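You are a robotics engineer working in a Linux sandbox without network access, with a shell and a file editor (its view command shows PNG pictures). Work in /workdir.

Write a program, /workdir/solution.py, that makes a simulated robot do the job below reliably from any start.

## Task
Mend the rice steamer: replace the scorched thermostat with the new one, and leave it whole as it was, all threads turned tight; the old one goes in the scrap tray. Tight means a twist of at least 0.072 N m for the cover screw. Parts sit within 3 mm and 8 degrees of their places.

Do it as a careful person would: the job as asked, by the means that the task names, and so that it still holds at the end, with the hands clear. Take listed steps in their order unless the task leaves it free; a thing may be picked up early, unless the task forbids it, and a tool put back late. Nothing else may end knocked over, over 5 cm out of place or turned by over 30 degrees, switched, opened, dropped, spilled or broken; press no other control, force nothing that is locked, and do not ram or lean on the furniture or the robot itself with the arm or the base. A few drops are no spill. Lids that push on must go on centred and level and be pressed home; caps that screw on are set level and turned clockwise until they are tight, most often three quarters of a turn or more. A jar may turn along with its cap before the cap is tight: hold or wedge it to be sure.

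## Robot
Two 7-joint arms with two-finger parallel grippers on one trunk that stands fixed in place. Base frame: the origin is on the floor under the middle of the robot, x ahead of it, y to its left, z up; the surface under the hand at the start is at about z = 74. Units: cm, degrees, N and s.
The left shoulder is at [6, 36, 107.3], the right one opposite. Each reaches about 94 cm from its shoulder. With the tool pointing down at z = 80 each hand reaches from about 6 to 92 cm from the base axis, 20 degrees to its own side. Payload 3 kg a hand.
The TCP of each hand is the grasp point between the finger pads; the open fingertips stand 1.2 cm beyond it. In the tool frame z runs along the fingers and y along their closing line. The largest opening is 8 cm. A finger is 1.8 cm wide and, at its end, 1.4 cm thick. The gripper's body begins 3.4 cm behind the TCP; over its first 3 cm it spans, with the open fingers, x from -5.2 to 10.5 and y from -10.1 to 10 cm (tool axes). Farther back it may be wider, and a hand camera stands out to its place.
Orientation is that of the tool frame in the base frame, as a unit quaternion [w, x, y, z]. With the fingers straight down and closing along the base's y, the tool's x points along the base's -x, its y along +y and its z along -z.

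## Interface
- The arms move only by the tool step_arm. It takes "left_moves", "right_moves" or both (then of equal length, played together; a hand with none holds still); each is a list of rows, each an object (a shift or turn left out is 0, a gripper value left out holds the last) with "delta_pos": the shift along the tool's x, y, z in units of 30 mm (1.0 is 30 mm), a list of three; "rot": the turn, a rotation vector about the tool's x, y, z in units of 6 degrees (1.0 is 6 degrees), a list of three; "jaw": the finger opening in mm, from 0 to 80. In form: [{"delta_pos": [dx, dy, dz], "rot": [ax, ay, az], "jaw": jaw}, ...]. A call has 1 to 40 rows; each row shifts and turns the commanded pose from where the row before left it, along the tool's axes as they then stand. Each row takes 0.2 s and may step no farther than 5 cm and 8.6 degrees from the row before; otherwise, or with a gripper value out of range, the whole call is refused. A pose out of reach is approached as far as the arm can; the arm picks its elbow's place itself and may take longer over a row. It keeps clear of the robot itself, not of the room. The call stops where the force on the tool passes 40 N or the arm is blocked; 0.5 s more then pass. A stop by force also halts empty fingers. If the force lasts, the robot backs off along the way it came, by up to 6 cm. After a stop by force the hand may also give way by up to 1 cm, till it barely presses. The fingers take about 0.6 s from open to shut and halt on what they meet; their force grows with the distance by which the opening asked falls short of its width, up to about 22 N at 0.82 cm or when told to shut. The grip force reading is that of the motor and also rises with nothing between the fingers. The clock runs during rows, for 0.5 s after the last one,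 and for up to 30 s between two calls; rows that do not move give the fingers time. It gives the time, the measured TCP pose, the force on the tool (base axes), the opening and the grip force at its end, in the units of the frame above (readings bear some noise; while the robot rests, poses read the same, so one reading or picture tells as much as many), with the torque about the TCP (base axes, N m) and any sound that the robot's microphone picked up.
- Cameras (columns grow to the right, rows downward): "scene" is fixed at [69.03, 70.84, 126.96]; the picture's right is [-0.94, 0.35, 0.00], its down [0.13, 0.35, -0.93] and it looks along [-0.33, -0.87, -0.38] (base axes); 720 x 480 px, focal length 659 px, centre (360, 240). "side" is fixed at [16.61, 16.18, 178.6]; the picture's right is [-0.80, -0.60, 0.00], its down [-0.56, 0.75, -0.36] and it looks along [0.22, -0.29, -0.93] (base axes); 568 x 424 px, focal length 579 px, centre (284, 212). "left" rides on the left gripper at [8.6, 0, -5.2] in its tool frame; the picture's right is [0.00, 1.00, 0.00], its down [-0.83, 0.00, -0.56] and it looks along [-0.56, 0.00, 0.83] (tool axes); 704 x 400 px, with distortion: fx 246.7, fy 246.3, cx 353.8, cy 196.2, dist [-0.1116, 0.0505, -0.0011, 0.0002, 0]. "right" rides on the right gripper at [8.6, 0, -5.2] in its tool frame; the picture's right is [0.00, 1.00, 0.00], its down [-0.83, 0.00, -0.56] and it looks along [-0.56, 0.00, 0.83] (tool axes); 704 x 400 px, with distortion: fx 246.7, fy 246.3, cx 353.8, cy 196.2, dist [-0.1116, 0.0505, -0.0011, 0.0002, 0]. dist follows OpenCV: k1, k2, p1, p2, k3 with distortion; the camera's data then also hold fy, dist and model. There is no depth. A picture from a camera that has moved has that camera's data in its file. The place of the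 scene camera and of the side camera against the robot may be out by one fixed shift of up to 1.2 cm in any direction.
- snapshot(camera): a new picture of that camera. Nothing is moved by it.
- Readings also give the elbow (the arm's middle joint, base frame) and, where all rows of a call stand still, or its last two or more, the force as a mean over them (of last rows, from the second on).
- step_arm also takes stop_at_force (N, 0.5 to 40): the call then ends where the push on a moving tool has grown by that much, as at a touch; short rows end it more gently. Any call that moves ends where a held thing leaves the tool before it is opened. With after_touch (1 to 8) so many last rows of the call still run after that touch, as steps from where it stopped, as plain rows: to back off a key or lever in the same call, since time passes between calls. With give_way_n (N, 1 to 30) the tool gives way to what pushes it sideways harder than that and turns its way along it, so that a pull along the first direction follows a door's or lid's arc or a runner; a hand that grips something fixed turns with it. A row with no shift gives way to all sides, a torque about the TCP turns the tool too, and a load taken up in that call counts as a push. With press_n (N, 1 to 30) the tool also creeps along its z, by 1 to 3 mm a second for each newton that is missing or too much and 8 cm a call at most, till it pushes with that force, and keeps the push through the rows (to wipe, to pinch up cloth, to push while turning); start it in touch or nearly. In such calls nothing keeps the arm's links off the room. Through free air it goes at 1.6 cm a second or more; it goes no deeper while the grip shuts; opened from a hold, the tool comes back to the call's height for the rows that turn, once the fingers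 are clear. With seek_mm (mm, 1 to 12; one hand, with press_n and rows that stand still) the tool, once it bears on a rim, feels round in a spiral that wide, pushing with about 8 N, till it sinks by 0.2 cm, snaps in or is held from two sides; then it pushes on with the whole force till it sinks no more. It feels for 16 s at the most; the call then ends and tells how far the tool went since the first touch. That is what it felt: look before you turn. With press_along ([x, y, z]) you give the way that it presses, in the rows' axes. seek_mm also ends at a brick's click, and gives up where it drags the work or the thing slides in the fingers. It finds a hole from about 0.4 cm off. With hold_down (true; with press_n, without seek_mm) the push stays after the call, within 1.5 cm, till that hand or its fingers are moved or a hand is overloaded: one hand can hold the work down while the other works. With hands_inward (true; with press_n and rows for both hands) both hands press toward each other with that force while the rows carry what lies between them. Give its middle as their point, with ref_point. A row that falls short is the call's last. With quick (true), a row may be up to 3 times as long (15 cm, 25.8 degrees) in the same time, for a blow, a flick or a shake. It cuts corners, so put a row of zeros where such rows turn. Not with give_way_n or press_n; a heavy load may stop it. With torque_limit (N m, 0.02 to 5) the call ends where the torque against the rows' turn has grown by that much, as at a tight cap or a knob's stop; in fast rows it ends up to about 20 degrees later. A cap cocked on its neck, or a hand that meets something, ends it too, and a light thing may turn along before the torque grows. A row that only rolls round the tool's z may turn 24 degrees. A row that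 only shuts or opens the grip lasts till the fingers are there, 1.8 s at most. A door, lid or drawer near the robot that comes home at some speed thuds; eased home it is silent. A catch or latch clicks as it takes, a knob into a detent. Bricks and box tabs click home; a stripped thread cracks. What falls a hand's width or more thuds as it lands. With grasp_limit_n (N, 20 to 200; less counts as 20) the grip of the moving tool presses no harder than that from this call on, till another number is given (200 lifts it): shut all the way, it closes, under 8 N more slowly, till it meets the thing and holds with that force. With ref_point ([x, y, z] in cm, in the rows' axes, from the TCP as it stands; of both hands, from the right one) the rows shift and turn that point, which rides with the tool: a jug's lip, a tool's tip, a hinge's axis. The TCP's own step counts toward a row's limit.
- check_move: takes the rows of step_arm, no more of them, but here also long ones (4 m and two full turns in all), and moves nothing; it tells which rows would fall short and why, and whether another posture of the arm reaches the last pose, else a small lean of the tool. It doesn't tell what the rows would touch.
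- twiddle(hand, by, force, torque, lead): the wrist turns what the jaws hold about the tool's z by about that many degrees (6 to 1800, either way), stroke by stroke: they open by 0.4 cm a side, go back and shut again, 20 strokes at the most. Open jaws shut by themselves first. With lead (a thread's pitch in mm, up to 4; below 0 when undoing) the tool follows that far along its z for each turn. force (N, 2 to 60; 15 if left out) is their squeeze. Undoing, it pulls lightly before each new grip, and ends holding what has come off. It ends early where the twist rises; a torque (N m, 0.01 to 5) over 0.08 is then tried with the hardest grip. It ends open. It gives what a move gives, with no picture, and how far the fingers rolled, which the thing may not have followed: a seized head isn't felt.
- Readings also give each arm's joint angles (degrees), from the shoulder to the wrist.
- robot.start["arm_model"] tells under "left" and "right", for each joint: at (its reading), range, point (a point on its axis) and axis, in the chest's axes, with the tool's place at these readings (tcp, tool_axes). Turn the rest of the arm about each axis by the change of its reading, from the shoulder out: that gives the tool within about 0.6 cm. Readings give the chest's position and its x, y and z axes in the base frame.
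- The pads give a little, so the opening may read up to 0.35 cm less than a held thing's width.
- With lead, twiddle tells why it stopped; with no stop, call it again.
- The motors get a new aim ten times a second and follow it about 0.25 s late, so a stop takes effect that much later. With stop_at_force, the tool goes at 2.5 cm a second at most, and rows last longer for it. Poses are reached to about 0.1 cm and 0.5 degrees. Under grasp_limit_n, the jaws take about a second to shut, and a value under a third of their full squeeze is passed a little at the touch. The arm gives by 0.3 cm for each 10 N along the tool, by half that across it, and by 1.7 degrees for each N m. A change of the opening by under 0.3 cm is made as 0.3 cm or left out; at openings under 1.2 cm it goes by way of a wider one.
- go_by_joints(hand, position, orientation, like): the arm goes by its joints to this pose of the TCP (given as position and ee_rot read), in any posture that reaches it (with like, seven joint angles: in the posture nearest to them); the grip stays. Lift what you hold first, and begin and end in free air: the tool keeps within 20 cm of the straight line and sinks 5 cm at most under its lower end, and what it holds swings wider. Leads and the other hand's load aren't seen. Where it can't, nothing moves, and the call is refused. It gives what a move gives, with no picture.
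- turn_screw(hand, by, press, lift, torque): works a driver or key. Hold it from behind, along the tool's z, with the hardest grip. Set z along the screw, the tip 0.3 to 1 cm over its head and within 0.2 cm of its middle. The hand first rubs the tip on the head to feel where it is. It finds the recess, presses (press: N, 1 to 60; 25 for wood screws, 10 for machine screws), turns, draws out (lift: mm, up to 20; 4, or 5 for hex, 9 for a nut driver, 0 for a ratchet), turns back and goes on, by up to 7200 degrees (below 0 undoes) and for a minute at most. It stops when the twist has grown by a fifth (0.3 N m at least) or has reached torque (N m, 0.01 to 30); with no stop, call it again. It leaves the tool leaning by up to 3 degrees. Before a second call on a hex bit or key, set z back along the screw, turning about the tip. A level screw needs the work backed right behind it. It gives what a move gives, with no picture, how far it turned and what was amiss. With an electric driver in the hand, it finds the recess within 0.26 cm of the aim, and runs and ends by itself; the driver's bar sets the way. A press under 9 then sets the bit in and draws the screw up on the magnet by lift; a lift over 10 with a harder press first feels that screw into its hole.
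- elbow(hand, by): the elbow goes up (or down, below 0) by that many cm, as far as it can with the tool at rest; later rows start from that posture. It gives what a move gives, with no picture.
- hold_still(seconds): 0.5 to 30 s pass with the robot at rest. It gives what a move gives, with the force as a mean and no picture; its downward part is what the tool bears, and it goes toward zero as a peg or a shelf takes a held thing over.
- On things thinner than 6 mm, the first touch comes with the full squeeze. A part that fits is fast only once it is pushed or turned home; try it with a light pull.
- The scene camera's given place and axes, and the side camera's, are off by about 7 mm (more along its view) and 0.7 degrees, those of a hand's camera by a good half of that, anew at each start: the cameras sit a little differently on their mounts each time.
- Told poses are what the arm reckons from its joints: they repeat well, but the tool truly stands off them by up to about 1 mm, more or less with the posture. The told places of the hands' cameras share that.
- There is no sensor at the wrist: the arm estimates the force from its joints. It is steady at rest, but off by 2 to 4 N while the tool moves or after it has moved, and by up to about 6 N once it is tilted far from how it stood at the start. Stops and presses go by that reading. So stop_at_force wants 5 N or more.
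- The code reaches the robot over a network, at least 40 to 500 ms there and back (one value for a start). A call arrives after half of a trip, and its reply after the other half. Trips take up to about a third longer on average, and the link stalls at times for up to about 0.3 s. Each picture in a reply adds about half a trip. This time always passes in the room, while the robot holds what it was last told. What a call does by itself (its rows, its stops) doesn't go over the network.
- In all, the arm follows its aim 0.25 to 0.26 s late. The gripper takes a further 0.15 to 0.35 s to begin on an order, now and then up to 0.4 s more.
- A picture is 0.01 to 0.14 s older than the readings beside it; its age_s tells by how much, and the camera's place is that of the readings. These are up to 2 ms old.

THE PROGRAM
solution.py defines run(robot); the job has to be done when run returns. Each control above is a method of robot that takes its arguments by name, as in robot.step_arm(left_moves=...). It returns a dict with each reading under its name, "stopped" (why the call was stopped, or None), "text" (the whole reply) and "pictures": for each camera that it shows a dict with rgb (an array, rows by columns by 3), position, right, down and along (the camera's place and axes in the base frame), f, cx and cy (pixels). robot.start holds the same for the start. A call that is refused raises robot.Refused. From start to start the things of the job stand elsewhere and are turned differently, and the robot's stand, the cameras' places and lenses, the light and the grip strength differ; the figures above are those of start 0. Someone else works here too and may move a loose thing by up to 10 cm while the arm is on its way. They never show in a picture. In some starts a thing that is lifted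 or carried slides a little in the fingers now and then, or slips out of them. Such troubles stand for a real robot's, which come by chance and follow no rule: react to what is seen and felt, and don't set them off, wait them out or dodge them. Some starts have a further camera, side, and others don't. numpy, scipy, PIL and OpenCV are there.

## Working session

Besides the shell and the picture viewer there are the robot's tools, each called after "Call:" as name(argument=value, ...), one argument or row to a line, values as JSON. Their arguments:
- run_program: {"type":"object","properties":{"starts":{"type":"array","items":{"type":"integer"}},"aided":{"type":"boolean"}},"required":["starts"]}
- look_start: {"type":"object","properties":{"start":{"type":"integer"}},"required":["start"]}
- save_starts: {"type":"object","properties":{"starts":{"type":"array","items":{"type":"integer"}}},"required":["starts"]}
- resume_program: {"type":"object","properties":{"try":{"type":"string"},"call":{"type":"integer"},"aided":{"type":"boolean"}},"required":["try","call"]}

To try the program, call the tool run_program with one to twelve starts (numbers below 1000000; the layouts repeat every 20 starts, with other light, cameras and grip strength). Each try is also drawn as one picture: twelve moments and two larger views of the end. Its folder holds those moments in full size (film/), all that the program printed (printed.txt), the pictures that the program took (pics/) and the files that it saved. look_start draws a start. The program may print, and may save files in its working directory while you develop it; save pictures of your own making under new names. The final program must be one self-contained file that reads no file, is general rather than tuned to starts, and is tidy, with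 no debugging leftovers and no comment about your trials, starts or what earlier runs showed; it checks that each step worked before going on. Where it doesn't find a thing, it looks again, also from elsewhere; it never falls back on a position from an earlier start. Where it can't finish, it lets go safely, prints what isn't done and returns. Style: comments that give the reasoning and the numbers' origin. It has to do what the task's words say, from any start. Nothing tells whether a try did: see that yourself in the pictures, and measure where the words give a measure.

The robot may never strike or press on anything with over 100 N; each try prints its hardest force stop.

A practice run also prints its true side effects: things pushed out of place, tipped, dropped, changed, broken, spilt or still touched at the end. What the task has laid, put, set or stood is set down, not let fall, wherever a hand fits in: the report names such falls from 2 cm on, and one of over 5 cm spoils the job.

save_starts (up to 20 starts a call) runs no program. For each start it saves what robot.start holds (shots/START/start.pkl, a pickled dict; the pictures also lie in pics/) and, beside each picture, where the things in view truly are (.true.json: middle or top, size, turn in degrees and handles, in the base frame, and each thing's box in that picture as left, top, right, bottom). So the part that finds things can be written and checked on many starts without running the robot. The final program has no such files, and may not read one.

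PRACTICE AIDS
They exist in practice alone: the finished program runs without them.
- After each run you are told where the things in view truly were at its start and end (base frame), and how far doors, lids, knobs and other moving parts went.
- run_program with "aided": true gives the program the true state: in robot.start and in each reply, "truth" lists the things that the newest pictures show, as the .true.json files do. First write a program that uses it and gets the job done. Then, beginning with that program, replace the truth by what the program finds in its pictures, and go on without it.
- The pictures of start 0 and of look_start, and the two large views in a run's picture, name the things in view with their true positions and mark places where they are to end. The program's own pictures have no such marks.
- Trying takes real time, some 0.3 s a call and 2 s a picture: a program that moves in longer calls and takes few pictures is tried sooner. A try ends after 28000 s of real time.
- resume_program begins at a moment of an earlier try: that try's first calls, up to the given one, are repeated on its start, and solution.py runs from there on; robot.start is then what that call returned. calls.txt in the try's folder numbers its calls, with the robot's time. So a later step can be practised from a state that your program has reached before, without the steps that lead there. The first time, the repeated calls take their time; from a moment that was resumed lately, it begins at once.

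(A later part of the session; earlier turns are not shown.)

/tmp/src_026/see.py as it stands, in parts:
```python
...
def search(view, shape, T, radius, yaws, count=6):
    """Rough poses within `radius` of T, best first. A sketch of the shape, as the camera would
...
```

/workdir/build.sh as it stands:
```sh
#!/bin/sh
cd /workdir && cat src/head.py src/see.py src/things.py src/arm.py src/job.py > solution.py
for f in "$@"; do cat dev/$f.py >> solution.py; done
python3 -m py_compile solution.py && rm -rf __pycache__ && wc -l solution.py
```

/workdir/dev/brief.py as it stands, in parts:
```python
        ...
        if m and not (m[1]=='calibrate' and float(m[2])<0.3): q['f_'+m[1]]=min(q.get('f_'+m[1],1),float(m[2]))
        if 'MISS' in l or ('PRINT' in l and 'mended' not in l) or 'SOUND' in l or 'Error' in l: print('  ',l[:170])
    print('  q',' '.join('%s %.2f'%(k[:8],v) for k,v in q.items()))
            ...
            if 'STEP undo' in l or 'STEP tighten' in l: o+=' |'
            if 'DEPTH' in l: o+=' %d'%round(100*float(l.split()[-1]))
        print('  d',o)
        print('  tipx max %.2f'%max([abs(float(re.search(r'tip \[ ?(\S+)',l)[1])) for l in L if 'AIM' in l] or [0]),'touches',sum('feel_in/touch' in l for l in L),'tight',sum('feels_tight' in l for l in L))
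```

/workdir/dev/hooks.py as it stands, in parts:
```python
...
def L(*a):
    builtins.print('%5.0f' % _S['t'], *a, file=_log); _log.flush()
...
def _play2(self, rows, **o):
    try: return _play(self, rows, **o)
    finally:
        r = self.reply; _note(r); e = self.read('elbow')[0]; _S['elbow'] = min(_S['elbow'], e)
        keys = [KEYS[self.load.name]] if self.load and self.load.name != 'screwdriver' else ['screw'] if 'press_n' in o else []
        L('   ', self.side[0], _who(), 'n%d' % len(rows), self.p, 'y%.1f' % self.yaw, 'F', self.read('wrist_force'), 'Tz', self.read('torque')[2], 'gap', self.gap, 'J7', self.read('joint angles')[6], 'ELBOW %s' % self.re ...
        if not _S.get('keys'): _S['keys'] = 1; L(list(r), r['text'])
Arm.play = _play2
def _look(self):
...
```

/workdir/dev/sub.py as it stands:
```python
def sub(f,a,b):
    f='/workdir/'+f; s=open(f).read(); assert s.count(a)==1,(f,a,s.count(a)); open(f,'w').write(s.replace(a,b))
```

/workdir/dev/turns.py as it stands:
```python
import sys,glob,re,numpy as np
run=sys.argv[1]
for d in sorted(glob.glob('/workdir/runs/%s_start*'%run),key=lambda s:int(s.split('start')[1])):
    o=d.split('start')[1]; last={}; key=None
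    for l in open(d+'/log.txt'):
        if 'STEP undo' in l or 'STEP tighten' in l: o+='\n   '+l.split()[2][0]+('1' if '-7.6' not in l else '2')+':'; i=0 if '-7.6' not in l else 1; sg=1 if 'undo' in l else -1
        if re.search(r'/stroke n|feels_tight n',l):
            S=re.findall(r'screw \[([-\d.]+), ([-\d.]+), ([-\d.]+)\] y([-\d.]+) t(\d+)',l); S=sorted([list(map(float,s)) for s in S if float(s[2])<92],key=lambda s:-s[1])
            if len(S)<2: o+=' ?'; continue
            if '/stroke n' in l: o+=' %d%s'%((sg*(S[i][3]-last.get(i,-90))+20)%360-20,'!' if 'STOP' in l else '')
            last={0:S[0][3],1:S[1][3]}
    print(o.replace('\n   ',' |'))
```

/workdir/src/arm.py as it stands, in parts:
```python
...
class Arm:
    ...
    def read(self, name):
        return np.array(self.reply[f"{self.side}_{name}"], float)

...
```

Call:
resume_program(
  try="026_start5",
  call=217,
  aided=true,
)

```text
start 5: the program ran to its end; ended at 595 s after 39 calls; force stops 0; side effects: none; picture: runs/028_start5/film.png
truly, at the start (base frame, cm): new thermostat middle [59.2, -11.9, 77.1], turned -19.0 degrees; rice steamer bottom cover middle [52.8, 8.5, 90.7], turned -90.0 degrees; cover screw middle [52.8, 16.1, 89.9], turned -90.0 degrees; cover screw middle [52.8, 0.9, 89.9], turned -90.0 degrees; scrap top [42.8, -17.0, 75.6], turned -90.0 degrees; upturned rice steamer middle [51.7, 8.5, 82.9], turned -90.0 degrees; rice steamer leaflet middle [85.7, -18.5, 87.3], turned -82.0 degrees; scrap tray middle [42.8, -17.0, 76.6], turned -90.0 degrees; rice steamer job board middle [49.8, 8.5, 75.1], turned -90.0 degrees
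truly, at the end (base frame, cm): new thermostat middle [59.2, -11.9, 77.1], turned -19.0 degrees; thermostat spring middle [52.9, 8.4, 87.6], turned -90.0 degrees; switch lever middle [49.5, 8.3, 88.8], turned -90.0 degrees; rice steamer bottom cover middle [55.3, 31.8, 77.1], turned -90.0 degrees; cover screw middle [55.3, 39.4, 76.3], turned 142.0 degrees; scorched thermostat middle [52.9, 8.4, 87.1], turned -90.0 degrees; scrap top [42.8, -17.0, 75.6], turned -90.0 degrees; scrap tray middle [42.8, -17.0, 76.6], turned -90.0 degrees; upturned rice steamer middle [51.8, 8.4, 82.9], turned -90.0 degrees; rice steamer leaflet middle [85.7, -18.5, 87.3], turned -82.0 degrees
[ 27.3  -29.71 131.19] [ -0.3  32.2  50.6 110.2 -31.3  52.   65.8]
Trying again: the right hand was stopped on its way.
[ 26.41 -43.   131.8 ] [ -34.5   29.9   45.   131.9  -40.7   32.6 -137.5]
[ 26.98 -30.19 131.7 ] [  -2.3   31.5   53.2  108.2  -30.4   55.6 -115.5]
```

```bash
cd /workdir && grep -v -E "^(left|right|chest)" runs/028_start5/log.txt | cut -c1-250 | grep -v LOOK | head -48; grep -h "blocked" runs/026_start5/*.txt | head -2 | cut -c1-300
```

```text
    0 STEP take_out_lever [] floors 75.22 75.21
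  525     r set_aside/set_down/travel n27 [ 53.08 -10.76  22.1 ] y179.4 F [-0.4 -0.2 -0.3] Tz -0.06 gap 0.53 J7 -113.4 ELBOW [ 27.81 -50.4  126.9 ]  STOP in row 1 the arm was blocked (forearm on something outside); the commanded pos 
  525 ['stopped', 'text', 'time_s', 'left_position', 'left_ee_rot', 'left_wrist_force', 'left_torque', 'left_opening', 'left_grasp_force', 'left_joint angles', 'left_elbow', 'right_position', 'right_ee_rot', 'right_wrist_force', 'right_torque', 'righ
the right forearm leant on something, up to 86 N
hardest press of base, trunk or arm so far: 36 N
stops so far: 1
stopped in row 18 (right hand): the arm was blocked (forearm on something outside); the commanded pose is now the measured one
  525 PRINT Trying again: the right hand was stopped on its way.
  530     r set_aside/set_down/travel n12 [ 55.91 -23.55   3.96] y179.8 F [0.3 0.2 0. ] Tz -0.04 gap 0.53 J7 -134.4    
  534     r set_aside/set_down/touch n22 [ 55.92 -23.49   1.54] y179.8 F [ 0.3 -0.9 -0.5] Tz 0.05 gap 0.53 J7 -132.0   STOP in row 1 the force on the tool changed by as much as was asked; the commanded  
  535     r set_aside/set_down/touch n10 [ 55.92 -23.48   1.54] y179.8 F [ 0.3 -0.4 -0.5] Tz 0.07 gap 0.53 J7 -132.0   STOP in row 2 the force on the tool changed by as much as was asked; the commanded  
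  537     r set_down/release/jaws n2 [ 55.92 -23.48   1.54] y179.8 F [ 0.4 -0.4 -0.4] Tz 0.07 gap 1.63 J7 -132.0    
  539     r set_down/release/move n5 [ 55.87 -23.5    7.  ] y179.8 F [-0.7  1.2 -0.3] Tz -0.12 gap 1.63 J7 -137.5    
  539   SPOT lever [ 55.25 -23.53   0.  ] y179.7 l0.0 moved 0.47 [0.75, 0.92, 0.78, 0.53, 0.59, 0.54, 0.59] 0.7s lever [55.4, -23.5, 75.8] y90.0 t0
  539 STEP put_in ['lever'] floors 75.22 75.21
  541     r put_in/pick/jaws n2 [ 55.88 -23.5    6.99] y179.8 F [-0.6  1.3 -0.3] Tz -0.11 gap 1.63 J7 -137.5    
  546     r pick/hover/travel n20 [ 55.07 -23.56   7.06] y-0.0 F [-0.7  0.1  0.1] Tz 0.09 gap 1.63 J7 38.1    
  546   SPOT lever [ 55.24 -23.53   0.  ] y179.8 l0.0 moved 0.01 [0.98] 0.0s lever [55.4, -23.5, 75.8] y90.0 t0
  549     r lift/grasp/move n3 [ 55.01 -23.47   3.97] y-0.3 F [1.1 0.8 1. ] Tz -0.04 gap 1.63 J7 42.8    
  550     r grasp/settle/move n3 [ 55.07 -23.53   4.12] y-0.3 F [ 0.5  0.  -1.1] Tz 0.03 gap 1.63 J7 42.5    
  553     r lift/grasp/move n8 [ 55.02 -23.61   1.51] y-0.0 F [ 0.8 -0.6  0.7] Tz 0.04 gap 1.63 J7 44.5    
  554     r grasp/settle/move n3 [ 55.07 -23.49   1.55] y-0.5 F [-1.  -0.7  1.4] Tz 0.02 gap 1.63 J7 45.1    
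  556     r grasp/close/jaws n2 [ 55.07 -23.49   1.55] y-0.5 F [-0.9 -0.6  1.4] Tz 0.04 gap 0.53 J7 45.1    
  556     r lift/grasp/close n1 [ 55.07 -23.49   1.55] y-0.5 F [-0.9 -0.6  1.5] Tz 0.02 gap 0.53 J7 45.1    
  558     r put_in/pick/lift n5 [ 55.08 -23.47   2.34] y-0.5 F [ 0.6  0.4 -1.2] Tz -0.25 gap 0.53 J7 44.2  lever [55.4, -23.4, 76.6] y90.0 t0  
  560     r pick/lift/move n5 [ 55.02 -23.51   4.57] y-0.5 F [ 0.5 -0.9 -1.5] Tz -0.13 gap 0.53 J7 41.7  lever [55.3, -23.5, 78.8] y90.0 t0  
  566     r put_in/hover/travel n26 [49.62  8.45 20.12] y-179.8 F [ 0.9  0.5 -0.4] Tz 0.06 gap 0.53 J7 -115.2  lever [49.3, 8.5, 94.4] y-90.0 t0  
  566   SPOT steamer [52.73  8.32 14.6 ] y0.1 l0.0 moved 0.10 [0.92] 0.1s upturn [51.8, 8.4, 82.9] y-90.0 t0
  566    FIT put_in/check_hold [49.34  8.36 20.13] y0.1 l0.9 q 0.93 d [-0.   -0.04  0.01] [0.18 0.04 0.12] 
  568     r seat/feel_in/move n3 [49.57  8.23 17.03] y-179.8 F [ 1.2  0.5 -0.8] Tz -0.05 gap 0.53 J7 -113.8  lever [49.3, 8.3, 91.3] y-90.0 t0  
  570     r seat/feel_in/move n5 [49.62  8.38 15.91] y-179.8 F [ 0.7  0.2 -0.1] Tz 0.2 gap 0.53 J7 -113.2  lever [49.3, 8.4, 90.2] y-90.0 t0  
  572     r feel_in/settle/move n3 [49.58  8.3  15.8 ] y179.7 F [ 0.5 -0.7  0.6] Tz 0.16 gap 0.53 J7 -112.4  lever [49.3, 8.3, 90.1] y-90.0 t0  
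  573     r feel_in/settle/move n3 [49.61  8.28 15.89] y-179.8 F [-0.4  0.  -0.6] Tz 0.21 gap 0.53 J7 -113.2  lever [49.3, 8.3, 90.1] y-90.0 t0  
  575     r seat/feel_in/touch n26 [49.61  8.31 15.45] y-179.8 F [-0.1  0.   2. ] Tz 0.1 gap 0.53 J7 -113.0  lever [49.3, 8.3, 89.7] y-90.0 t0 STOP in row 7 the force on the tool changed by as much as was asked; the commanded  
  577     r seat/feel_in/touch n20 [49.62  8.32 15.45] y-179.8 F [-0.2 -0.7  2. ] Tz 0.14 gap 0.53 J7 -113.0  lever [49.3, 8.3, 89.7] y-90.0 t0 STOP in row 4 the force on the tool changed by as much as was asked; the commanded  
  578     r seat/feel_in/move n3 [49.74  8.3  15.78] y-179.8 F [-0.6 -0.2 -1.6] Tz -0.02 gap 0.53 J7 -113.3  lever [49.4, 8.3, 90.0] y-90.0 t0  
  580     r feel_in/settle/move n3 [49.75  8.34 15.91] y179.8 F [-0.2 -1.2 -1. ] Tz -0.11 gap 0.53 J7 -112.8  lever [49.4, 8.4, 90.2] y-90.0 t0  
  581     r feel_in/settle/move n3 [49.76  8.34 15.91] y179.8 F [-0.2 -1.2 -0.9] Tz -0.1 gap 0.53 J7 -112.8  lever [49.4, 8.4, 90.2] y-90.0 t0  
  585     r seat/feel_in/touch n26 [49.8   8.32 14.7 ] y-179.8 F [0.6 0.3 0.8] Tz 0.04 gap 0.53 J7 -112.8  lever [49.5, 8.3, 89.0] y-90.0 t0 STOP in row 1 the force on the tool changed by as much as was asked; the commanded  
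  587     r seat/feel_in/touch n11 [49.8   8.33 14.56] y-179.8 F [0.7 0.1 1. ] Tz 0.04 gap 0.53 J7 -112.7  lever [49.5, 8.3, 88.8] y-90.0 t0 STOP in row 6 the force on the tool changed by as much as was asked; the commanded  
  588     r seat/release/jaws n2 [49.7   8.33 14.55] y-179.8 F [ 0.9 -0.3  0.1] Tz 0.06 gap 1.63 J7 -112.6    
  590     r seat/release/move n5 [49.74  8.29 20.02] y-179.8 F [ 0.  -0.7  0.1] Tz -0.05 gap 1.63 J7 -115.5    
  590    FIT put_in/seat [49.34  8.28 13.  ] y-1.1 l0.0 q 0.73 d [-0.29 -0.05  0.  ] [ 0.    0.   -1.32] 
  595     r clear_hands/park/travel n17 [ 49.96 -35.98  28.12] y-179.8 F [0.2 1.5 0. ] Tz 0.01 gap 1.63 J7 -191.3    
  523     r set_aside/set_down/travel n27 [ 52.95 -10.73  22.13] y179.1 F [ 0.9  0.5 -1.2] Tz 0.14 gap 0.53 J7 -113.2  lever [52.4, -10.7, 96.4] y89.0 t1 STOP in row 1 the arm was blocked (forearm on somethi 
  525     r set_aside/set_down/travel n12 [ 52.87 -10.71  22.18] y180.0 F [-0.5 -0.9 -0.6] Tz -0.02 gap 0.53 J7 -114.0  lever [52.4, -10.7, 96.4] y90.0 t1 STOP in row 3 the arm was blocked (forearm on somethi 
```

```bash
cd /workdir && python3 - <<'E'
exec(open('/workdir/dev/sub.py').read())
sub('dev/hooks.py',"'ELBOW %s' % self.read('elbow') if e < -2 or abs(self.read('elbow')[1]) > 48 else ''","'E%s' % np.round(self.read('elbow')).astype(int), ('LEANT ' + r['text'].split('leant')[1][:40].replace('\\n', ' ')) if 'leant' in r['text'] else ''")
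sub('dev/hooks.py',"        if not _S.get('keys'): _S['keys'] = 1; L(list(r), r['text'])\n","")
s=open('dev/brief.py').read()
s=s.replace("if 'MISS' in l or","if 'LEANT' in l or 'MISS' in l or")
s=s.replace("""            if 'DEPTH' in l: o+=' %d'%round(100*float(l.split()[-1]))
""","""            if 'DEPTH' in l: o+=' %d'%round(100*float(l.split()[-1]))
            if 'ENTER' in l and float(l.split()[-1])-float(l.split()[-3])>=0.2: o+=' x'
""")
s=s.replace("""'tight',sum('feels_tight' in l for l in L))""","""'tight',sum('twist n' in l for l in L),'elbow y r %d l %d'%tuple(max([abs(int(re.search(r' E\\[ *\\S+ +(\\S+)',l)[1])) for l in L if l[10:12]==k+' ' and ' E[' in l] or [0]) for k in 'rl'))""")
open('dev/brief.py','w').write(s)
s=open('dev/turns.py').read().replace("feels_tight n","twist n"); open('dev/turns.py','w').write(s)
E
./build.sh hooks
```

```text
1205 solution.py
```

Call:
run_program(
  starts=[100,104,105,107,110,111,114,115,116,117,118,119],
  aided=true,
)

```text
start 100: the program ran to its end; ended at 198 s after 98 calls; force stops 0; side effects: none; picture: runs/029_start100/film.png
truly, at the start (base frame, cm): new thermostat middle [55.3, -11.5, 77.1], turned 156.0 degrees; rice steamer bottom cover middle [47.8, 8.5, 90.7], turned -90.0 degrees; cover screw middle [47.8, 16.1, 89.9], turned -90.0 degrees; cover screw middle [47.8, 0.9, 89.9], turned -90.0 degrees; scrap top [37.8, -17.0, 75.6], turned -90.0 degrees; upturned rice steamer middle [46.7, 8.5, 82.9], turned -90.0 degrees; rice steamer leaflet middle [75.1, -21.4, 87.3], turned -86.0 degrees; rice steamer job board middle [44.8, 8.5, 75.1], turned -90.0 degrees
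truly, at the end (base frame, cm): new thermostat middle [55.3, -11.5, 77.1], turned 156.0 degrees; rice steamer bottom cover middle [47.8, 8.5, 90.7], turned -90.0 degrees; cover screw middle [47.8, 16.1, 89.9], turned -90.0 degrees; cover screw middle [47.8, 0.9, 89.9], turned -90.0 degrees; scrap top [37.8, -17.0, 75.6], turned -90.0 degrees; rice steamer leaflet middle [75.1, -21.4, 87.3], turned -86.0 degrees; scrap tray middle [37.8, -17.0, 76.6], turned -90.0 degrees; upturned rice steamer middle [46.8, 8.5, 82.9], turned -90.0 degrees
Trying again: the views of the cover do not agree.
Trying again: the views of the cover do not agree.
Trying again: the views of the cover do not agree.
Stopped: the views of the cover do not agree. Not done: gauge the right camera; find the tool and the parts; undo the first screw; undo the second screw; lay the screwdriver down; take off the cover; take out the lever; take out the spring; put the old thermostat in the tray; seat the new thermostat; put back the spring; put back the lever; put back the cover; tighten the first screw; tighten the second screw; put back the screwdriver.

start 104: the program ran to its end; ended at 1371 s after 759 calls; force stops 0; side effects: none; picture: runs/029_start104/film.png
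truly, at the start (base frame, cm): new thermostat middle [69.1, -6.9, 77.1], turned 45.0 degrees; rice steamer bottom cover middle [57.8, 13.5, 90.7], turned -90.0 degrees; cover screw middle [57.8, 21.1, 89.9], turned -90.0 degrees; cover screw middle [57.8, 5.9, 89.9], turned -90.0 degrees; scrap top [47.8, -12.0, 75.6], turned -90.0 degrees; upturned rice steamer middle [56.7, 13.5, 82.9], turned -90.0 degrees; rice steamer job board middle [54.8, 13.5, 75.1], turned -90.0 degrees; rice steamer leaflet middle [84.0, -11.9, 87.3], turned -92.0 degrees; stubby screwdriver middle [41.8, 5.0, 76.8], turned -90.0 degrees; scrap tray middle [47.8, -12.0, 76.6], turned -90.0 degrees
truly, at the end (base frame, cm): new thermostat middle [58.0, 13.4, 87.1], turned -91.0 degrees; rice steamer bottom cover middle [58.0, 13.4, 90.7], turned -90.0 degrees; cover screw middle [58.0, 21.0, 89.9], turned -1.0 degrees; cover screw middle [58.0, 5.8, 89.9], turned -20.0 degrees; scorched thermostat middle [48.0, -12.0, 77.5], turned -90.0 degrees; scrap top [47.8, -12.0, 75.6], turned -90.0 degrees; scrap tray middle [47.8, -12.0, 76.6], turned -90.0 degrees; upturned rice steamer middle [56.9, 13.4, 82.9], turned -90.0 degrees; rice steamer job board middle [54.9, 13.5, 75.1], turned -90.0 degrees
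Trying again: the cover does not come free.
The steamer is mended.

start 105: the program ran to its end; ended at 1238 s after 601 calls; force stops 0; side effects: none; picture: runs/029_start105/film.png
truly, at the start (base frame, cm): new thermostat middle [59.2, -11.9, 77.1], turned -19.0 degrees; rice steamer bottom cover middle [52.8, 8.5, 90.7], turned -90.0 degrees; cover screw middle [52.8, 16.1, 89.9], turned -90.0 degrees; scrap top [42.8, -17.0, 75.6], turned -90.0 degrees; upturned rice steamer middle [51.7, 8.5, 82.9], turned -90.0 degrees; scrap tray middle [42.8, -17.0, 76.6], turned -90.0 degrees; rice steamer job board middle [49.8, 8.5, 75.1], turned -90.0 degrees; rice steamer leaflet middle [85.7, -18.5, 87.3], turned -82.0 degrees
truly, at the end (base frame, cm): new thermostat middle [53.0, 8.5, 87.1], turned -4.0 degrees; rice steamer bottom cover middle [53.0, 8.5, 90.7], turned -90.0 degrees; cover screw middle [53.1, 16.1, 89.9], turned 156.0 degrees; cover screw middle [53.0, 0.9, 89.9], turned -117.0 degrees; scorched thermostat middle [43.0, -16.9, 77.5], turned -89.0 degrees; scrap top [42.8, -17.0, 75.6], turned -90.0 degrees; scrap tray middle [42.8, -17.0, 76.6], turned -90.0 degrees; upturned rice steamer middle [52.0, 8.5, 82.9], turned -90.0 degrees; rice steamer leaflet middle [85.7, -18.5, 87.3], turned -82.0 degrees
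The steamer is mended.

start 107: the program ran to its end; ended at 1336 s after 639 calls; force stops 0; side effects: none; picture: runs/029_start107/film.png
truly, at the start (base frame, cm): new thermostat middle [68.7, -3.4, 77.1], turned -47.0 degrees; rice steamer bottom cover middle [57.8, 13.5, 90.7], turned -90.0 degrees; cover screw middle [57.8, 21.1, 89.9], turned -90.0 degrees; cover screw middle [57.8, 5.9, 89.9], turned -90.0 degrees; scrap top [53.1, -10.9, 75.6], turned 82.0 degrees; upturned rice steamer middle [56.7, 13.5, 82.9], turned -90.0 degrees; rice steamer job board middle [54.8, 13.5, 75.1], turned -90.0 degrees; rice steamer leaflet middle [89.1, -14.5, 87.3], turned -88.0 degrees; scrap tray middle [53.1, -10.9, 76.6], turned 82.0 degrees; stubby screwdriver middle [41.8, 5.0, 76.8], turned -90.0 degrees
truly, at the end (base frame, cm): new thermostat middle [58.0, 13.3, 87.1], turned -47.0 degrees; rice steamer bottom cover middle [58.0, 13.3, 90.7], turned -90.0 degrees; cover screw middle [58.0, 21.0, 89.9], turned -92.0 degrees; cover screw middle [58.0, 5.8, 89.9], turned -98.0 degrees; scorched thermostat middle [53.4, -10.9, 77.5], turned -84.0 degrees; scrap top [53.1, -10.9, 75.6], turned 82.0 degrees; scrap tray middle [53.1, -10.9, 76.6], turned 82.0 degrees; upturned rice steamer middle [56.9, 13.4, 82.9], turned -90.0 degrees; rice steamer job board middle [54.8, 13.5, 75.1], turned -90.0 degrees
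The steamer is mended.

start 110: the program ran to its end; ended at 199 s after 102 calls; force stops 0; side effects: none; picture: runs/029_start110/film.png
truly, at the start (base frame, cm): new thermostat middle [52.2, -8.7, 77.1], turned 78.0 degrees; rice steamer bottom cover middle [47.8, 8.5, 90.7], turned -90.0 degrees; cover screw middle [47.8, 16.1, 89.9], turned -90.0 degrees; cover screw middle [47.8, 0.9, 89.9], turned -90.0 degrees; scrap top [37.8, -17.0, 75.6], turned -90.0 degrees; scrap tray middle [37.8, -17.0, 76.6], turned -90.0 degrees; upturned rice steamer middle [46.7, 8.5, 82.9], turned -90.0 degrees; rice steamer leaflet middle [76.1, -14.0, 87.3], turned -96.0 degrees; stubby screwdriver middle [31.8, 0.0, 76.8], turned -90.0 degrees; rice steamer job board middle [44.8, 8.5, 75.1], turned -90.0 degrees
truly, at the end (base frame, cm): new thermostat middle [52.2, -8.7, 77.1], turned 78.0 degrees; rice steamer bottom cover middle [47.8, 8.5, 90.7], turned -90.0 degrees; cover screw middle [47.8, 16.1, 89.9], turned -90.0 degrees; cover screw middle [47.8, 0.9, 89.9], turned -90.0 degrees; scrap top [37.8, -17.0, 75.6], turned -90.0 degrees; scrap tray middle [37.8, -17.0, 76.6], turned -90.0 degrees; rice steamer leaflet middle [76.1, -14.0, 87.3], turned -96.0 degrees; upturned rice steamer middle [46.7, 8.5, 82.9], turned -90.0 degrees
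Trying again: the views of the cover do not agree.
Trying again: the views of the cover do not agree.
Trying again: the views of the cover do not agree.
Stopped: the views of the cover do not agree. Not done: gauge the right camera; find the tool and the parts; undo the first screw; undo the second screw; lay the screwdriver down; take off the cover; take out the lever; take out the spring; put the old thermostat in the tray; seat the new thermostat; put back the spring; put back the lever; put back the cover; tighten the first screw; tighten the second screw; put back the screwdriver.

start 111: the program ran to its end; ended at 1351 s after 657 calls; force stops 0; side effects: none; picture: runs/029_start111/film.png
truly, at the start (base frame, cm): new thermostat middle [58.7, -13.2, 77.1], turned 16.0 degrees; rice steamer bottom cover middle [52.8, 3.5, 90.7], turned -90.0 degrees; cover screw middle [52.8, 11.1, 89.9], turned -90.0 degrees; cover screw middle [52.8, -4.1, 89.9], turned -90.0 degrees; scrap top [42.8, -22.0, 75.6], turned -90.0 degrees; rice steamer leaflet middle [80.0, -25.6, 87.3], turned -86.0 degrees; scrap tray middle [42.8, -22.0, 76.6], turned -90.0 degrees; upturned rice steamer middle [51.7, 3.5, 82.9], turned -90.0 degrees; rice steamer job board middle [49.8, 3.5, 75.1], turned -90.0 degrees; stubby screwdriver middle [36.8, -5.0, 76.8], turned -90.0 degrees
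truly, at the end (base frame, cm): new thermostat middle [52.9, 3.4, 87.1], turned -75.0 degrees; rice steamer bottom cover middle [52.9, 3.4, 90.7], turned -90.0 degrees; cover screw middle [52.9, 11.0, 89.9], turned 156.0 degrees; cover screw middle [52.9, -4.2, 89.9], turned 139.0 degrees; scorched thermostat middle [43.0, -21.9, 77.5], turned -83.0 degrees; scrap top [42.8, -22.0, 75.6], turned -90.0 degrees; scrap tray middle [42.8, -22.0, 76.6], turned -90.0 degrees; rice steamer leaflet middle [80.0, -25.6, 87.3], turned -86.0 degrees; stubby screwdriver middle [36.9, -4.9, 76.8], turned -91.0 degrees
Trying again: the fingers did not close on the old thermostat.
Trying again: the right hand was stopped on its way.
The steamer is mended.

start 114: the program ran to its end; ended at 1215 s after 611 calls; force stops 0; side effects: none; picture: runs/029_start114/film.png
truly, at the start (base frame, cm): new thermostat middle [65.8, -10.8, 77.1], turned -66.0 degrees; rice steamer bottom cover middle [57.8, 8.5, 90.7], turned -90.0 degrees; cover screw middle [57.8, 16.1, 89.9], turned -90.0 degrees; cover screw middle [57.8, 0.9, 89.9], turned -90.0 degrees; scrap top [53.3, -15.5, 75.6], turned -177.0 degrees; scrap tray middle [53.3, -15.5, 76.6], turned -177.0 degrees; upturned rice steamer middle [56.7, 8.5, 82.9], turned -90.0 degrees
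truly, at the end (base frame, cm): new thermostat middle [57.9, 8.3, 87.1], turned -52.0 degrees; rice steamer bottom cover middle [57.9, 8.2, 90.7], turned -90.0 degrees; cover screw middle [58.0, 15.9, 89.9], turned -122.0 degrees; cover screw middle [57.9, 0.7, 89.9], turned 48.0 degrees; scorched thermostat middle [53.7, -15.2, 77.5], turned -88.0 degrees; scrap top [53.4, -15.2, 75.6], turned -178.0 degrees; scrap tray middle [53.4, -15.2, 76.6], turned -178.0 degrees; upturned rice steamer middle [56.9, 8.3, 82.9], turned -90.0 degrees
The steamer is mended.

start 115: the program ran to its end; ended at 1315 s after 624 calls; force stops 0; side effects: none; picture: runs/029_start115/film.png
truly, at the start (base frame, cm): new thermostat middle [58.7, -15.7, 77.1], turned -111.0 degrees; rice steamer bottom cover middle [52.8, 3.5, 90.7], turned -90.0 degrees; cover screw middle [52.8, 11.1, 89.9], turned -90.0 degrees; cover screw middle [52.8, -4.1, 89.9], turned -90.0 degrees; scrap top [42.8, -22.0, 75.6], turned -90.0 degrees; scrap tray middle [42.8, -22.0, 76.6], turned -90.0 degrees; rice steamer leaflet middle [84.9, -25.2, 87.3], turned -102.0 degrees; upturned rice steamer middle [51.7, 3.5, 82.9], turned -90.0 degrees; stubby screwdriver middle [36.8, -5.0, 76.8], turned -90.0 degrees; rice steamer job board middle [49.8, 3.5, 75.1], turned -90.0 degrees
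truly, at the end (base frame, cm): new thermostat middle [53.0, 3.5, 87.1], turned 159.0 degrees; rice steamer bottom cover middle [53.0, 3.5, 90.7], turned -91.0 degrees; cover screw middle [53.0, 11.1, 89.9], turned -139.0 degrees; cover screw middle [53.0, -4.1, 89.9], turned -136.0 degrees; scorched thermostat middle [43.1, -21.9, 77.5], turned -90.0 degrees; scrap top [42.8, -22.0, 75.6], turned -90.0 degrees; scrap tray middle [42.8, -22.0, 76.6], turned -90.0 degrees; rice steamer leaflet middle [84.9, -25.2, 87.3], turned -102.0 degrees; stubby screwdriver middle [37.0, -5.0, 76.8], turned -89.0 degrees
The steamer is mended.

start 116: the program ran to its end; ended at 1211 s after 695 calls; force stops 0; side effects: none; picture: runs/029_start116/film.png
truly, at the start (base frame, cm): new thermostat middle [63.1, -8.9, 77.1], turned -118.0 degrees; rice steamer bottom cover middle [52.8, 8.5, 90.7], turned -90.0 degrees; cover screw middle [52.8, 16.1, 89.9], turned -90.0 degrees; cover screw middle [52.8, 0.9, 89.9], turned -90.0 degrees; scrap top [42.8, -17.0, 75.6], turned -90.0 degrees; upturned rice steamer middle [51.7, 8.5, 82.9], turned -90.0 degrees; rice steamer leaflet middle [82.4, -17.7, 87.3], turned -102.0 degrees; rice steamer job board middle [49.8, 8.5, 75.1], turned -90.0 degrees; scrap tray middle [42.8, -17.0, 76.6], turned -90.0 degrees; stubby screwdriver middle [36.8, 0.0, 76.8], turned -90.0 degrees
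truly, at the end (base frame, cm): new thermostat middle [53.0, 8.3, 87.1], turned -103.0 degrees; rice steamer bottom cover middle [53.0, 8.3, 90.7], turned -90.0 degrees; cover screw middle [53.0, 15.9, 89.9], turned -86.0 degrees; cover screw middle [53.0, 0.7, 89.9], turned -130.0 degrees; scorched thermostat middle [43.1, -17.1, 77.5], turned -90.0 degrees; scrap top [42.8, -17.0, 75.6], turned -90.0 degrees; scrap tray middle [42.8, -17.0, 76.6], turned -90.0 degrees; rice steamer leaflet middle [82.4, -17.7, 87.3], turned -102.0 degrees; upturned rice steamer middle [52.0, 8.3, 82.9], turned -90.0 degrees
The steamer is mended.

start 117: the program ran to its end; ended at 1343 s after 713 calls; force stops 0; side effects: none; picture: runs/029_start117/film.png
truly, at the start (base frame, cm): new thermostat middle [56.2, -12.8, 77.1], turned -80.0 degrees; rice steamer bottom cover middle [52.8, 8.5, 90.7], turned -90.0 degrees; cover screw middle [52.8, 16.1, 89.9], turned -90.0 degrees; cover screw middle [52.8, 0.9, 89.9], turned -90.0 degrees; scrap top [42.8, -17.0, 75.6], turned -90.0 degrees; scrap tray middle [42.8, -17.0, 76.6], turned -90.0 degrees; rice steamer leaflet middle [79.4, -20.7, 87.3], turned -94.0 degrees; upturned rice steamer middle [51.7, 8.5, 82.9], turned -90.0 degrees; stubby screwdriver middle [36.8, 0.0, 76.8], turned -90.0 degrees; rice steamer job board middle [49.8, 8.5, 75.1], turned -90.0 degrees
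truly, at the end (base frame, cm): new thermostat middle [52.8, 8.3, 87.1], turned -51.0 degrees; rice steamer bottom cover middle [52.8, 8.3, 90.7], turned -91.0 degrees; cover screw middle [52.9, 15.9, 89.9], turned -4.0 degrees; cover screw middle [52.8, 0.7, 89.9], turned -131.0 degrees; scorched thermostat middle [43.1, -16.9, 77.5], turned -90.0 degrees; scrap top [42.8, -17.0, 75.6], turned -90.0 degrees; scrap tray middle [42.8, -17.0, 76.6], turned -90.0 degrees; rice steamer leaflet middle [79.4, -20.7, 87.3], turned -94.0 degrees; upturned rice steamer middle [51.8, 8.3, 82.9], turned -90.0 degrees
The steamer is mended.

start 118: the program ran to its end; ended at 1463 s after 767 calls; force stops 0; side effects: none; picture: runs/029_start118/film.png
truly, at the start (base frame, cm): new thermostat middle [67.5, -12.0, 77.1], turned 78.0 degrees; rice steamer bottom cover middle [57.8, 8.5, 90.7], turned -90.0 degrees; cover screw middle [57.8, 16.1, 89.9], turned -90.0 degrees; cover screw middle [57.8, 0.9, 89.9], turned -90.0 degrees; scrap top [47.8, -17.0, 75.6], turned -90.0 degrees; upturned rice steamer middle [56.7, 8.5, 82.9], turned -90.0 degrees; scrap tray middle [47.8, -17.0, 76.6], turned -90.0 degrees; rice steamer job board middle [54.8, 8.5, 75.1], turned -90.0 degrees; stubby screwdriver middle [41.8, 0.0, 76.8], turned -90.0 degrees; rice steamer leaflet middle [88.5, -14.2, 87.3], turned -76.0 degrees
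truly, at the end (base frame, cm): new thermostat middle [58.1, 8.4, 87.1], turned 78.0 degrees; rice steamer bottom cover middle [58.1, 8.4, 90.7], turned -90.0 degrees; cover screw middle [58.1, 16.0, 89.9], turned -66.0 degrees; cover screw middle [58.0, 0.8, 89.9], turned 27.0 degrees; scorched thermostat middle [48.0, -17.0, 77.5], turned -90.0 degrees; scrap top [47.8, -17.0, 75.6], turned -90.0 degrees; scrap tray middle [47.8, -17.0, 76.6], turned -90.0 degrees; upturned rice steamer middle [57.0, 8.4, 82.9], turned -90.0 degrees
Trying again: the views of the cover do not agree.
Trying again: the views of the cover do not agree.
Trying again: the fingers did not close on the old thermostat.
The steamer is mended.

start 119: the program ran to its end; ended at 1156 s after 571 calls; force stops 0; side effects: none; picture: runs/029_start119/film.png
truly, at the start (base frame, cm): new thermostat middle [55.7, -6.3, 77.1], turned -14.0 degrees; rice steamer bottom cover middle [47.8, 13.5, 90.7], turned -90.0 degrees; cover screw middle [47.8, 21.1, 89.9], turned -90.0 degrees; cover screw middle [47.8, 5.9, 89.9], turned -90.0 degrees; scrap top [37.8, -12.0, 75.6], turned -90.0 degrees; rice steamer leaflet middle [80.4, -8.7, 87.3], turned -90.0 degrees; upturned rice steamer middle [46.7, 13.5, 82.9], turned -90.0 degrees; scrap tray middle [37.8, -12.0, 76.6], turned -90.0 degrees; rice steamer job board middle [44.8, 13.5, 75.1], turned -90.0 degrees
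truly, at the end (base frame, cm): new thermostat middle [48.0, 13.5, 87.1], turned 1.0 degrees; rice steamer bottom cover middle [48.1, 13.4, 90.7], turned -90.0 degrees; cover screw middle [48.1, 21.0, 89.9], turned -96.0 degrees; cover screw middle [48.0, 5.8, 89.9], turned -8.0 degrees; scorched thermostat middle [38.0, -11.9, 77.5], turned -90.0 degrees; scrap top [37.8, -12.0, 75.6], turned -90.0 degrees; upturned rice steamer middle [47.0, 13.4, 82.9], turned -90.0 degrees; scrap tray middle [37.8, -12.0, 76.6], turned -90.0 degrees; rice steamer job board middle [44.9, 13.5, 75.1], turned -90.0 degrees
The steamer is mended.
```

```bash
cd /workdir; for s in 100 110 118; do grep -E "FIT calib|SPOT|MISS" runs/029_start$s/log.txt | head -14 | cut -c1-210; echo; done
```

```text
    6   SPOT cover [47.48  8.14 16.02] y-0.0 l0.3 moved 5.62 [0.1, 0.09, 0.11, 0.11, 0.11, 0.12, 0.1, 0.1, 0.09, 0.13, 0.1, 0.11, 0.1, 0.98, 0.9, 0.9, 0.87, 0.87, 0.89] 2.7s bottom [47.8, 8.5, 90.7] y-90.0 t0
   18   SPOT cover [47.85  8.3  15.25] y-0.1 l0.3 moved 0.87 [0.94] 0.2s bottom [47.8, 8.5, 90.7] y-90.0 t0
   43    FIT calibrate [47.84  8.48 14.9 ] y-0.1 l0.0 q 0.28 d [-0.01  0.19  0.  ] [ 0.  0. -0.] [ 0.05  0.23  0.26  0.33 -0.1  -0.02]
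   43    FIT calibrate [47.84  8.49 14.9 ] y-0.1 l0.0 q 0.91 d [-0.  0.  0.] [0.   0.   0.01] [ 0.06  0.24  0.28  0.34 -0.14 -0.03]
   51   SPOT cover rest [50.35 31.92  0.  ] y0.1 l0.0 moved 6.49 [0.04, 0.05, 0.06, 0.05, 0.04, 0.05, 0.05, 0.86, 0.72, 0.72, 0.33, 0.34, 0.57] 0.6s 
   61   SPOT cover [47.16  8.25 15.88] y0.0 l0.4 moved 1.22 [0.97] 0.2s bottom [47.8, 8.5, 90.7] y-90.0 t0
   86    FIT calibrate [47.61  8.53 14.9 ] y0.0 l0.0 q 0.00 d [0.44 0.28 0.  ] [0. 0. 0.] [-0.44  0.19  0.92 -0.22 -0.26 -0.19]
   86    FIT calibrate [47.85  8.64 14.9 ] y0.1 l0.0 q 0.25 d [0.25 0.11 0.  ] [0.   0.   0.07] [-0.67  0.33  0.93 -0.22 -0.24 -0.08]
   95   SPOT cover [47.14  8.23 15.79] y-0.0 l0.4 moved 0.09 [0.96] 0.1s bottom [47.8, 8.5, 90.7] y-90.0 t0
  120    FIT calibrate [47.49  8.46 14.9 ] y-0.0 l0.0 q 0.00 d [0.35 0.23 0.  ] [ 0.  0. -0.] [-0.29  0.16  0.91 -0.21 -0.27 -0.06]
  120    FIT calibrate [47.46  8.41 14.9 ] y0.1 l0.0 q 0.43 d [-0.03 -0.04  0.  ] [0.   0.   0.07] [-0.26  0.13  0.92 -0.2  -0.27 -0.06]
  130   SPOT cover [47.15  8.24 15.79] y0.0 l0.4 moved 0.02 [0.97] 0.1s bottom [47.8, 8.5, 90.7] y-90.0 t0
  154    FIT calibrate [47.56  8.48 14.9 ] y0.0 l0.0 q 0.00 d [0.41 0.23 0.  ] [0. 0. 0.] [-0.36  0.16  0.91 -0.32 -0.21  0.03]
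  154    FIT calibrate [47.86  8.63 14.9 ] y0.1 l0.0 q 0.15 d [0.3  0.16 0.  ] [0.   0.   0.07] [-0.64  0.32  0.94 -0.26 -0.31 -0.08]

    5   SPOT cover [46.94  8.89 15.4 ] y-0.2 l0.2 moved 6.40 [0.14, 0.15, 0.1, 0.1, 0.13, 0.11, 0.13, 0.13, 0.14, 0.14, 0.12, 0.12, 0.13, 0.93, 0.86, 0.86, 0.84, 0.84, 0.85] 2.3s bottom [47.8, 8.5, 90.7] y-90.0
   16   SPOT cover [48.04  8.45 14.99] y0.2 l0.2 moved 1.26 [0.36, 0.93] 0.3s bottom [47.8, 8.5, 90.7] y-90.0 t0
   18   SPOT cover [48.03  8.45 14.97] y0.2 l0.3 moved 0.02 [0.97] 0.1s bottom [47.8, 8.5, 90.7] y-90.0 t0
   43    FIT calibrate [47.81  8.57 14.9 ] y0.2 l0.0 q 0.21 d [-0.22  0.12  0.  ] [ 0.  0. -0.] [ 0.27  0.12  0.04 -0.05 -0.14  0.09]
   43    FIT calibrate [47.8   8.57 14.9 ] y0.1 l0.0 q 0.91 d [-0.   -0.01  0.  ] [ 0.    0.   -0.12] [ 0.29  0.12  0.05 -0.04 -0.18  0.1 ]
   51   SPOT cover rest [50.2  32.09  0.  ] y-0.0 l0.0 moved 6.44 [0.05, 0.04, 0.06, 0.04, 0.03, 0.07, 0.04, 0.93, 0.78, 0.8, 0.39, 0.68, 0.39] 0.5s 
   60   SPOT cover [46.84  8.88 15.06] y-0.1 l0.4 moved 1.03 [0.36, 0.35, 0.96] 0.3s bottom [47.8, 8.5, 90.7] y-90.0 t0
   63   SPOT cover [46.84  8.88 15.05] y-0.1 l0.5 moved 0.01 [0.94] 0.1s bottom [47.8, 8.5, 90.7] y-90.0 t0
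   88    FIT calibrate [47.37  8.69 14.9 ] y-0.1 l0.0 q 0.08 d [ 0.53 -0.19  0.  ] [0. 0. 0.] [-0.46 -0.21  0.21  0.05 -0.34 -0.14]
   88    FIT calibrate [47.72  8.64 14.9 ] y-0.0 l0.0 q 0.18 d [ 0.35 -0.05  0.  ] [0.   0.   0.09] [-0.81 -0.26  0.23  0.04 -0.32 -0.13]
   97   SPOT cover [46.82  8.89 15.07] y-0.1 l0.5 moved 0.03 [0.94] 0.2s bottom [47.8, 8.5, 90.7] y-90.0 t0
  122    FIT calibrate [47.51  8.67 14.9 ] y-0.1 l0.0 q 0.07 d [ 0.69 -0.22  0.  ] [0. 0. 0.] [-0.59 -0.25  0.23  0.02 -0.36 -0.2 ]
  122    FIT calibrate [47.73  8.65 14.9 ] y-0.0 l0.0 q 0.30 d [ 0.22 -0.02  0.  ] [0.   0.   0.12] [-0.83 -0.27  0.23  0.01 -0.27 -0.15]
  131   SPOT cover [46.83  8.87 15.11] y-0.2 l0.5 moved 0.05 [0.94] 0.2s bottom [47.8, 8.5, 90.7] y-90.0 t0

    6   SPOT cover [58.45  8.39 14.08] y0.9 l0.9 moved 7.33 [0.16, 0.16, 0.17, 0.19, 0.18, 0.18, 0.18, 0.17, 0.16, 0.19, 0.16, 0.17, 0.16, 0.87, 0.78, 0.79, 0.79, 0.78, 0.78] 2.4s bottom [57.8, 8.5, 90.7] y-90.
   17   SPOT cover [57.46  7.93 15.15] y-0.3 l0.2 moved 1.53 [0.31, 0.36, 0.95] 0.3s bottom [57.8, 8.5, 90.7] y-90.0 t0
   20   SPOT cover [57.45  7.91 15.12] y-0.3 l0.2 moved 0.04 [0.93] 0.1s bottom [57.8, 8.5, 90.7] y-90.0 t0
   45    FIT calibrate [57.86  8.53 14.9 ] y-0.3 l0.0 q 0.06 d [0.41 0.62 0.  ] [0. 0. 0.] [-0.42  0.52  0.15 -0.22  0.02 -0.22]
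   45    FIT calibrate [57.86  8.52 14.9 ] y-0.1 l0.0 q 0.92 d [-0. -0.  0.] [0.   0.   0.21] [-0.39  0.52  0.17 -0.21 -0.09 -0.22]
   53   SPOT cover rest [60.36 31.99  0.  ] y0.0 l0.0 moved 6.50 [0.05, 0.03, 0.04, 0.05, 0.05, 0.05, 0.05, 0.94, 0.75, 0.34, 0.34, 0.8, 0.34] 0.5s 
   62   SPOT cover [58.94  8.28 14.2 ] y0.4 l0.4 moved 1.31 [0.35, 0.93] 0.2s bottom [57.8, 8.5, 90.7] y-90.0 t0
   65   SPOT cover [58.97  8.28 14.19] y0.4 l0.4 moved 0.03 [0.95] 0.1s bottom [57.8, 8.5, 90.7] y-90.0 t0
   90    FIT calibrate [58.19  8.45 14.9 ] y0.4 l0.0 q 0.09 d [-0.78  0.18  0.  ] [0. 0. 0.] [ 0.52  0.23 -0.9  -0.19  0.96  0.97]
   90    FIT calibrate [57.99  8.52 14.9 ] y0.1 l0.0 q 0.42 d [-0.2   0.07  0.  ] [ 0.    0.   -0.33] [ 0.91  0.23 -0.78 -0.14  0.22  0.35]
  100   SPOT cover [58.96  8.28 14.15] y0.4 l0.3 moved 0.04 [0.95] 0.2s bottom [57.8, 8.5, 90.7] y-90.0 t0
  126    FIT calibrate [58.09  8.47 14.9 ] y0.4 l0.0 q 0.11 d [-0.87  0.2   0.  ] [ 0.  0. -0.] [ 0.68  0.27 -0.83 -0.08  0.67  0.66]
  126    FIT calibrate [57.98  8.51 14.9 ] y0.1 l0.0 q 0.56 d [-0.11  0.04  0.  ] [ 0.    0.   -0.31] [ 0.91  0.25 -0.76 -0.08  0.21  0.32]
  135   SPOT cover [58.95  8.3  14.18] y0.4 l0.3 moved 0.04 [0.95] 0.2s bottom [57.8, 8.5, 90.7] y-90.0 t0
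```

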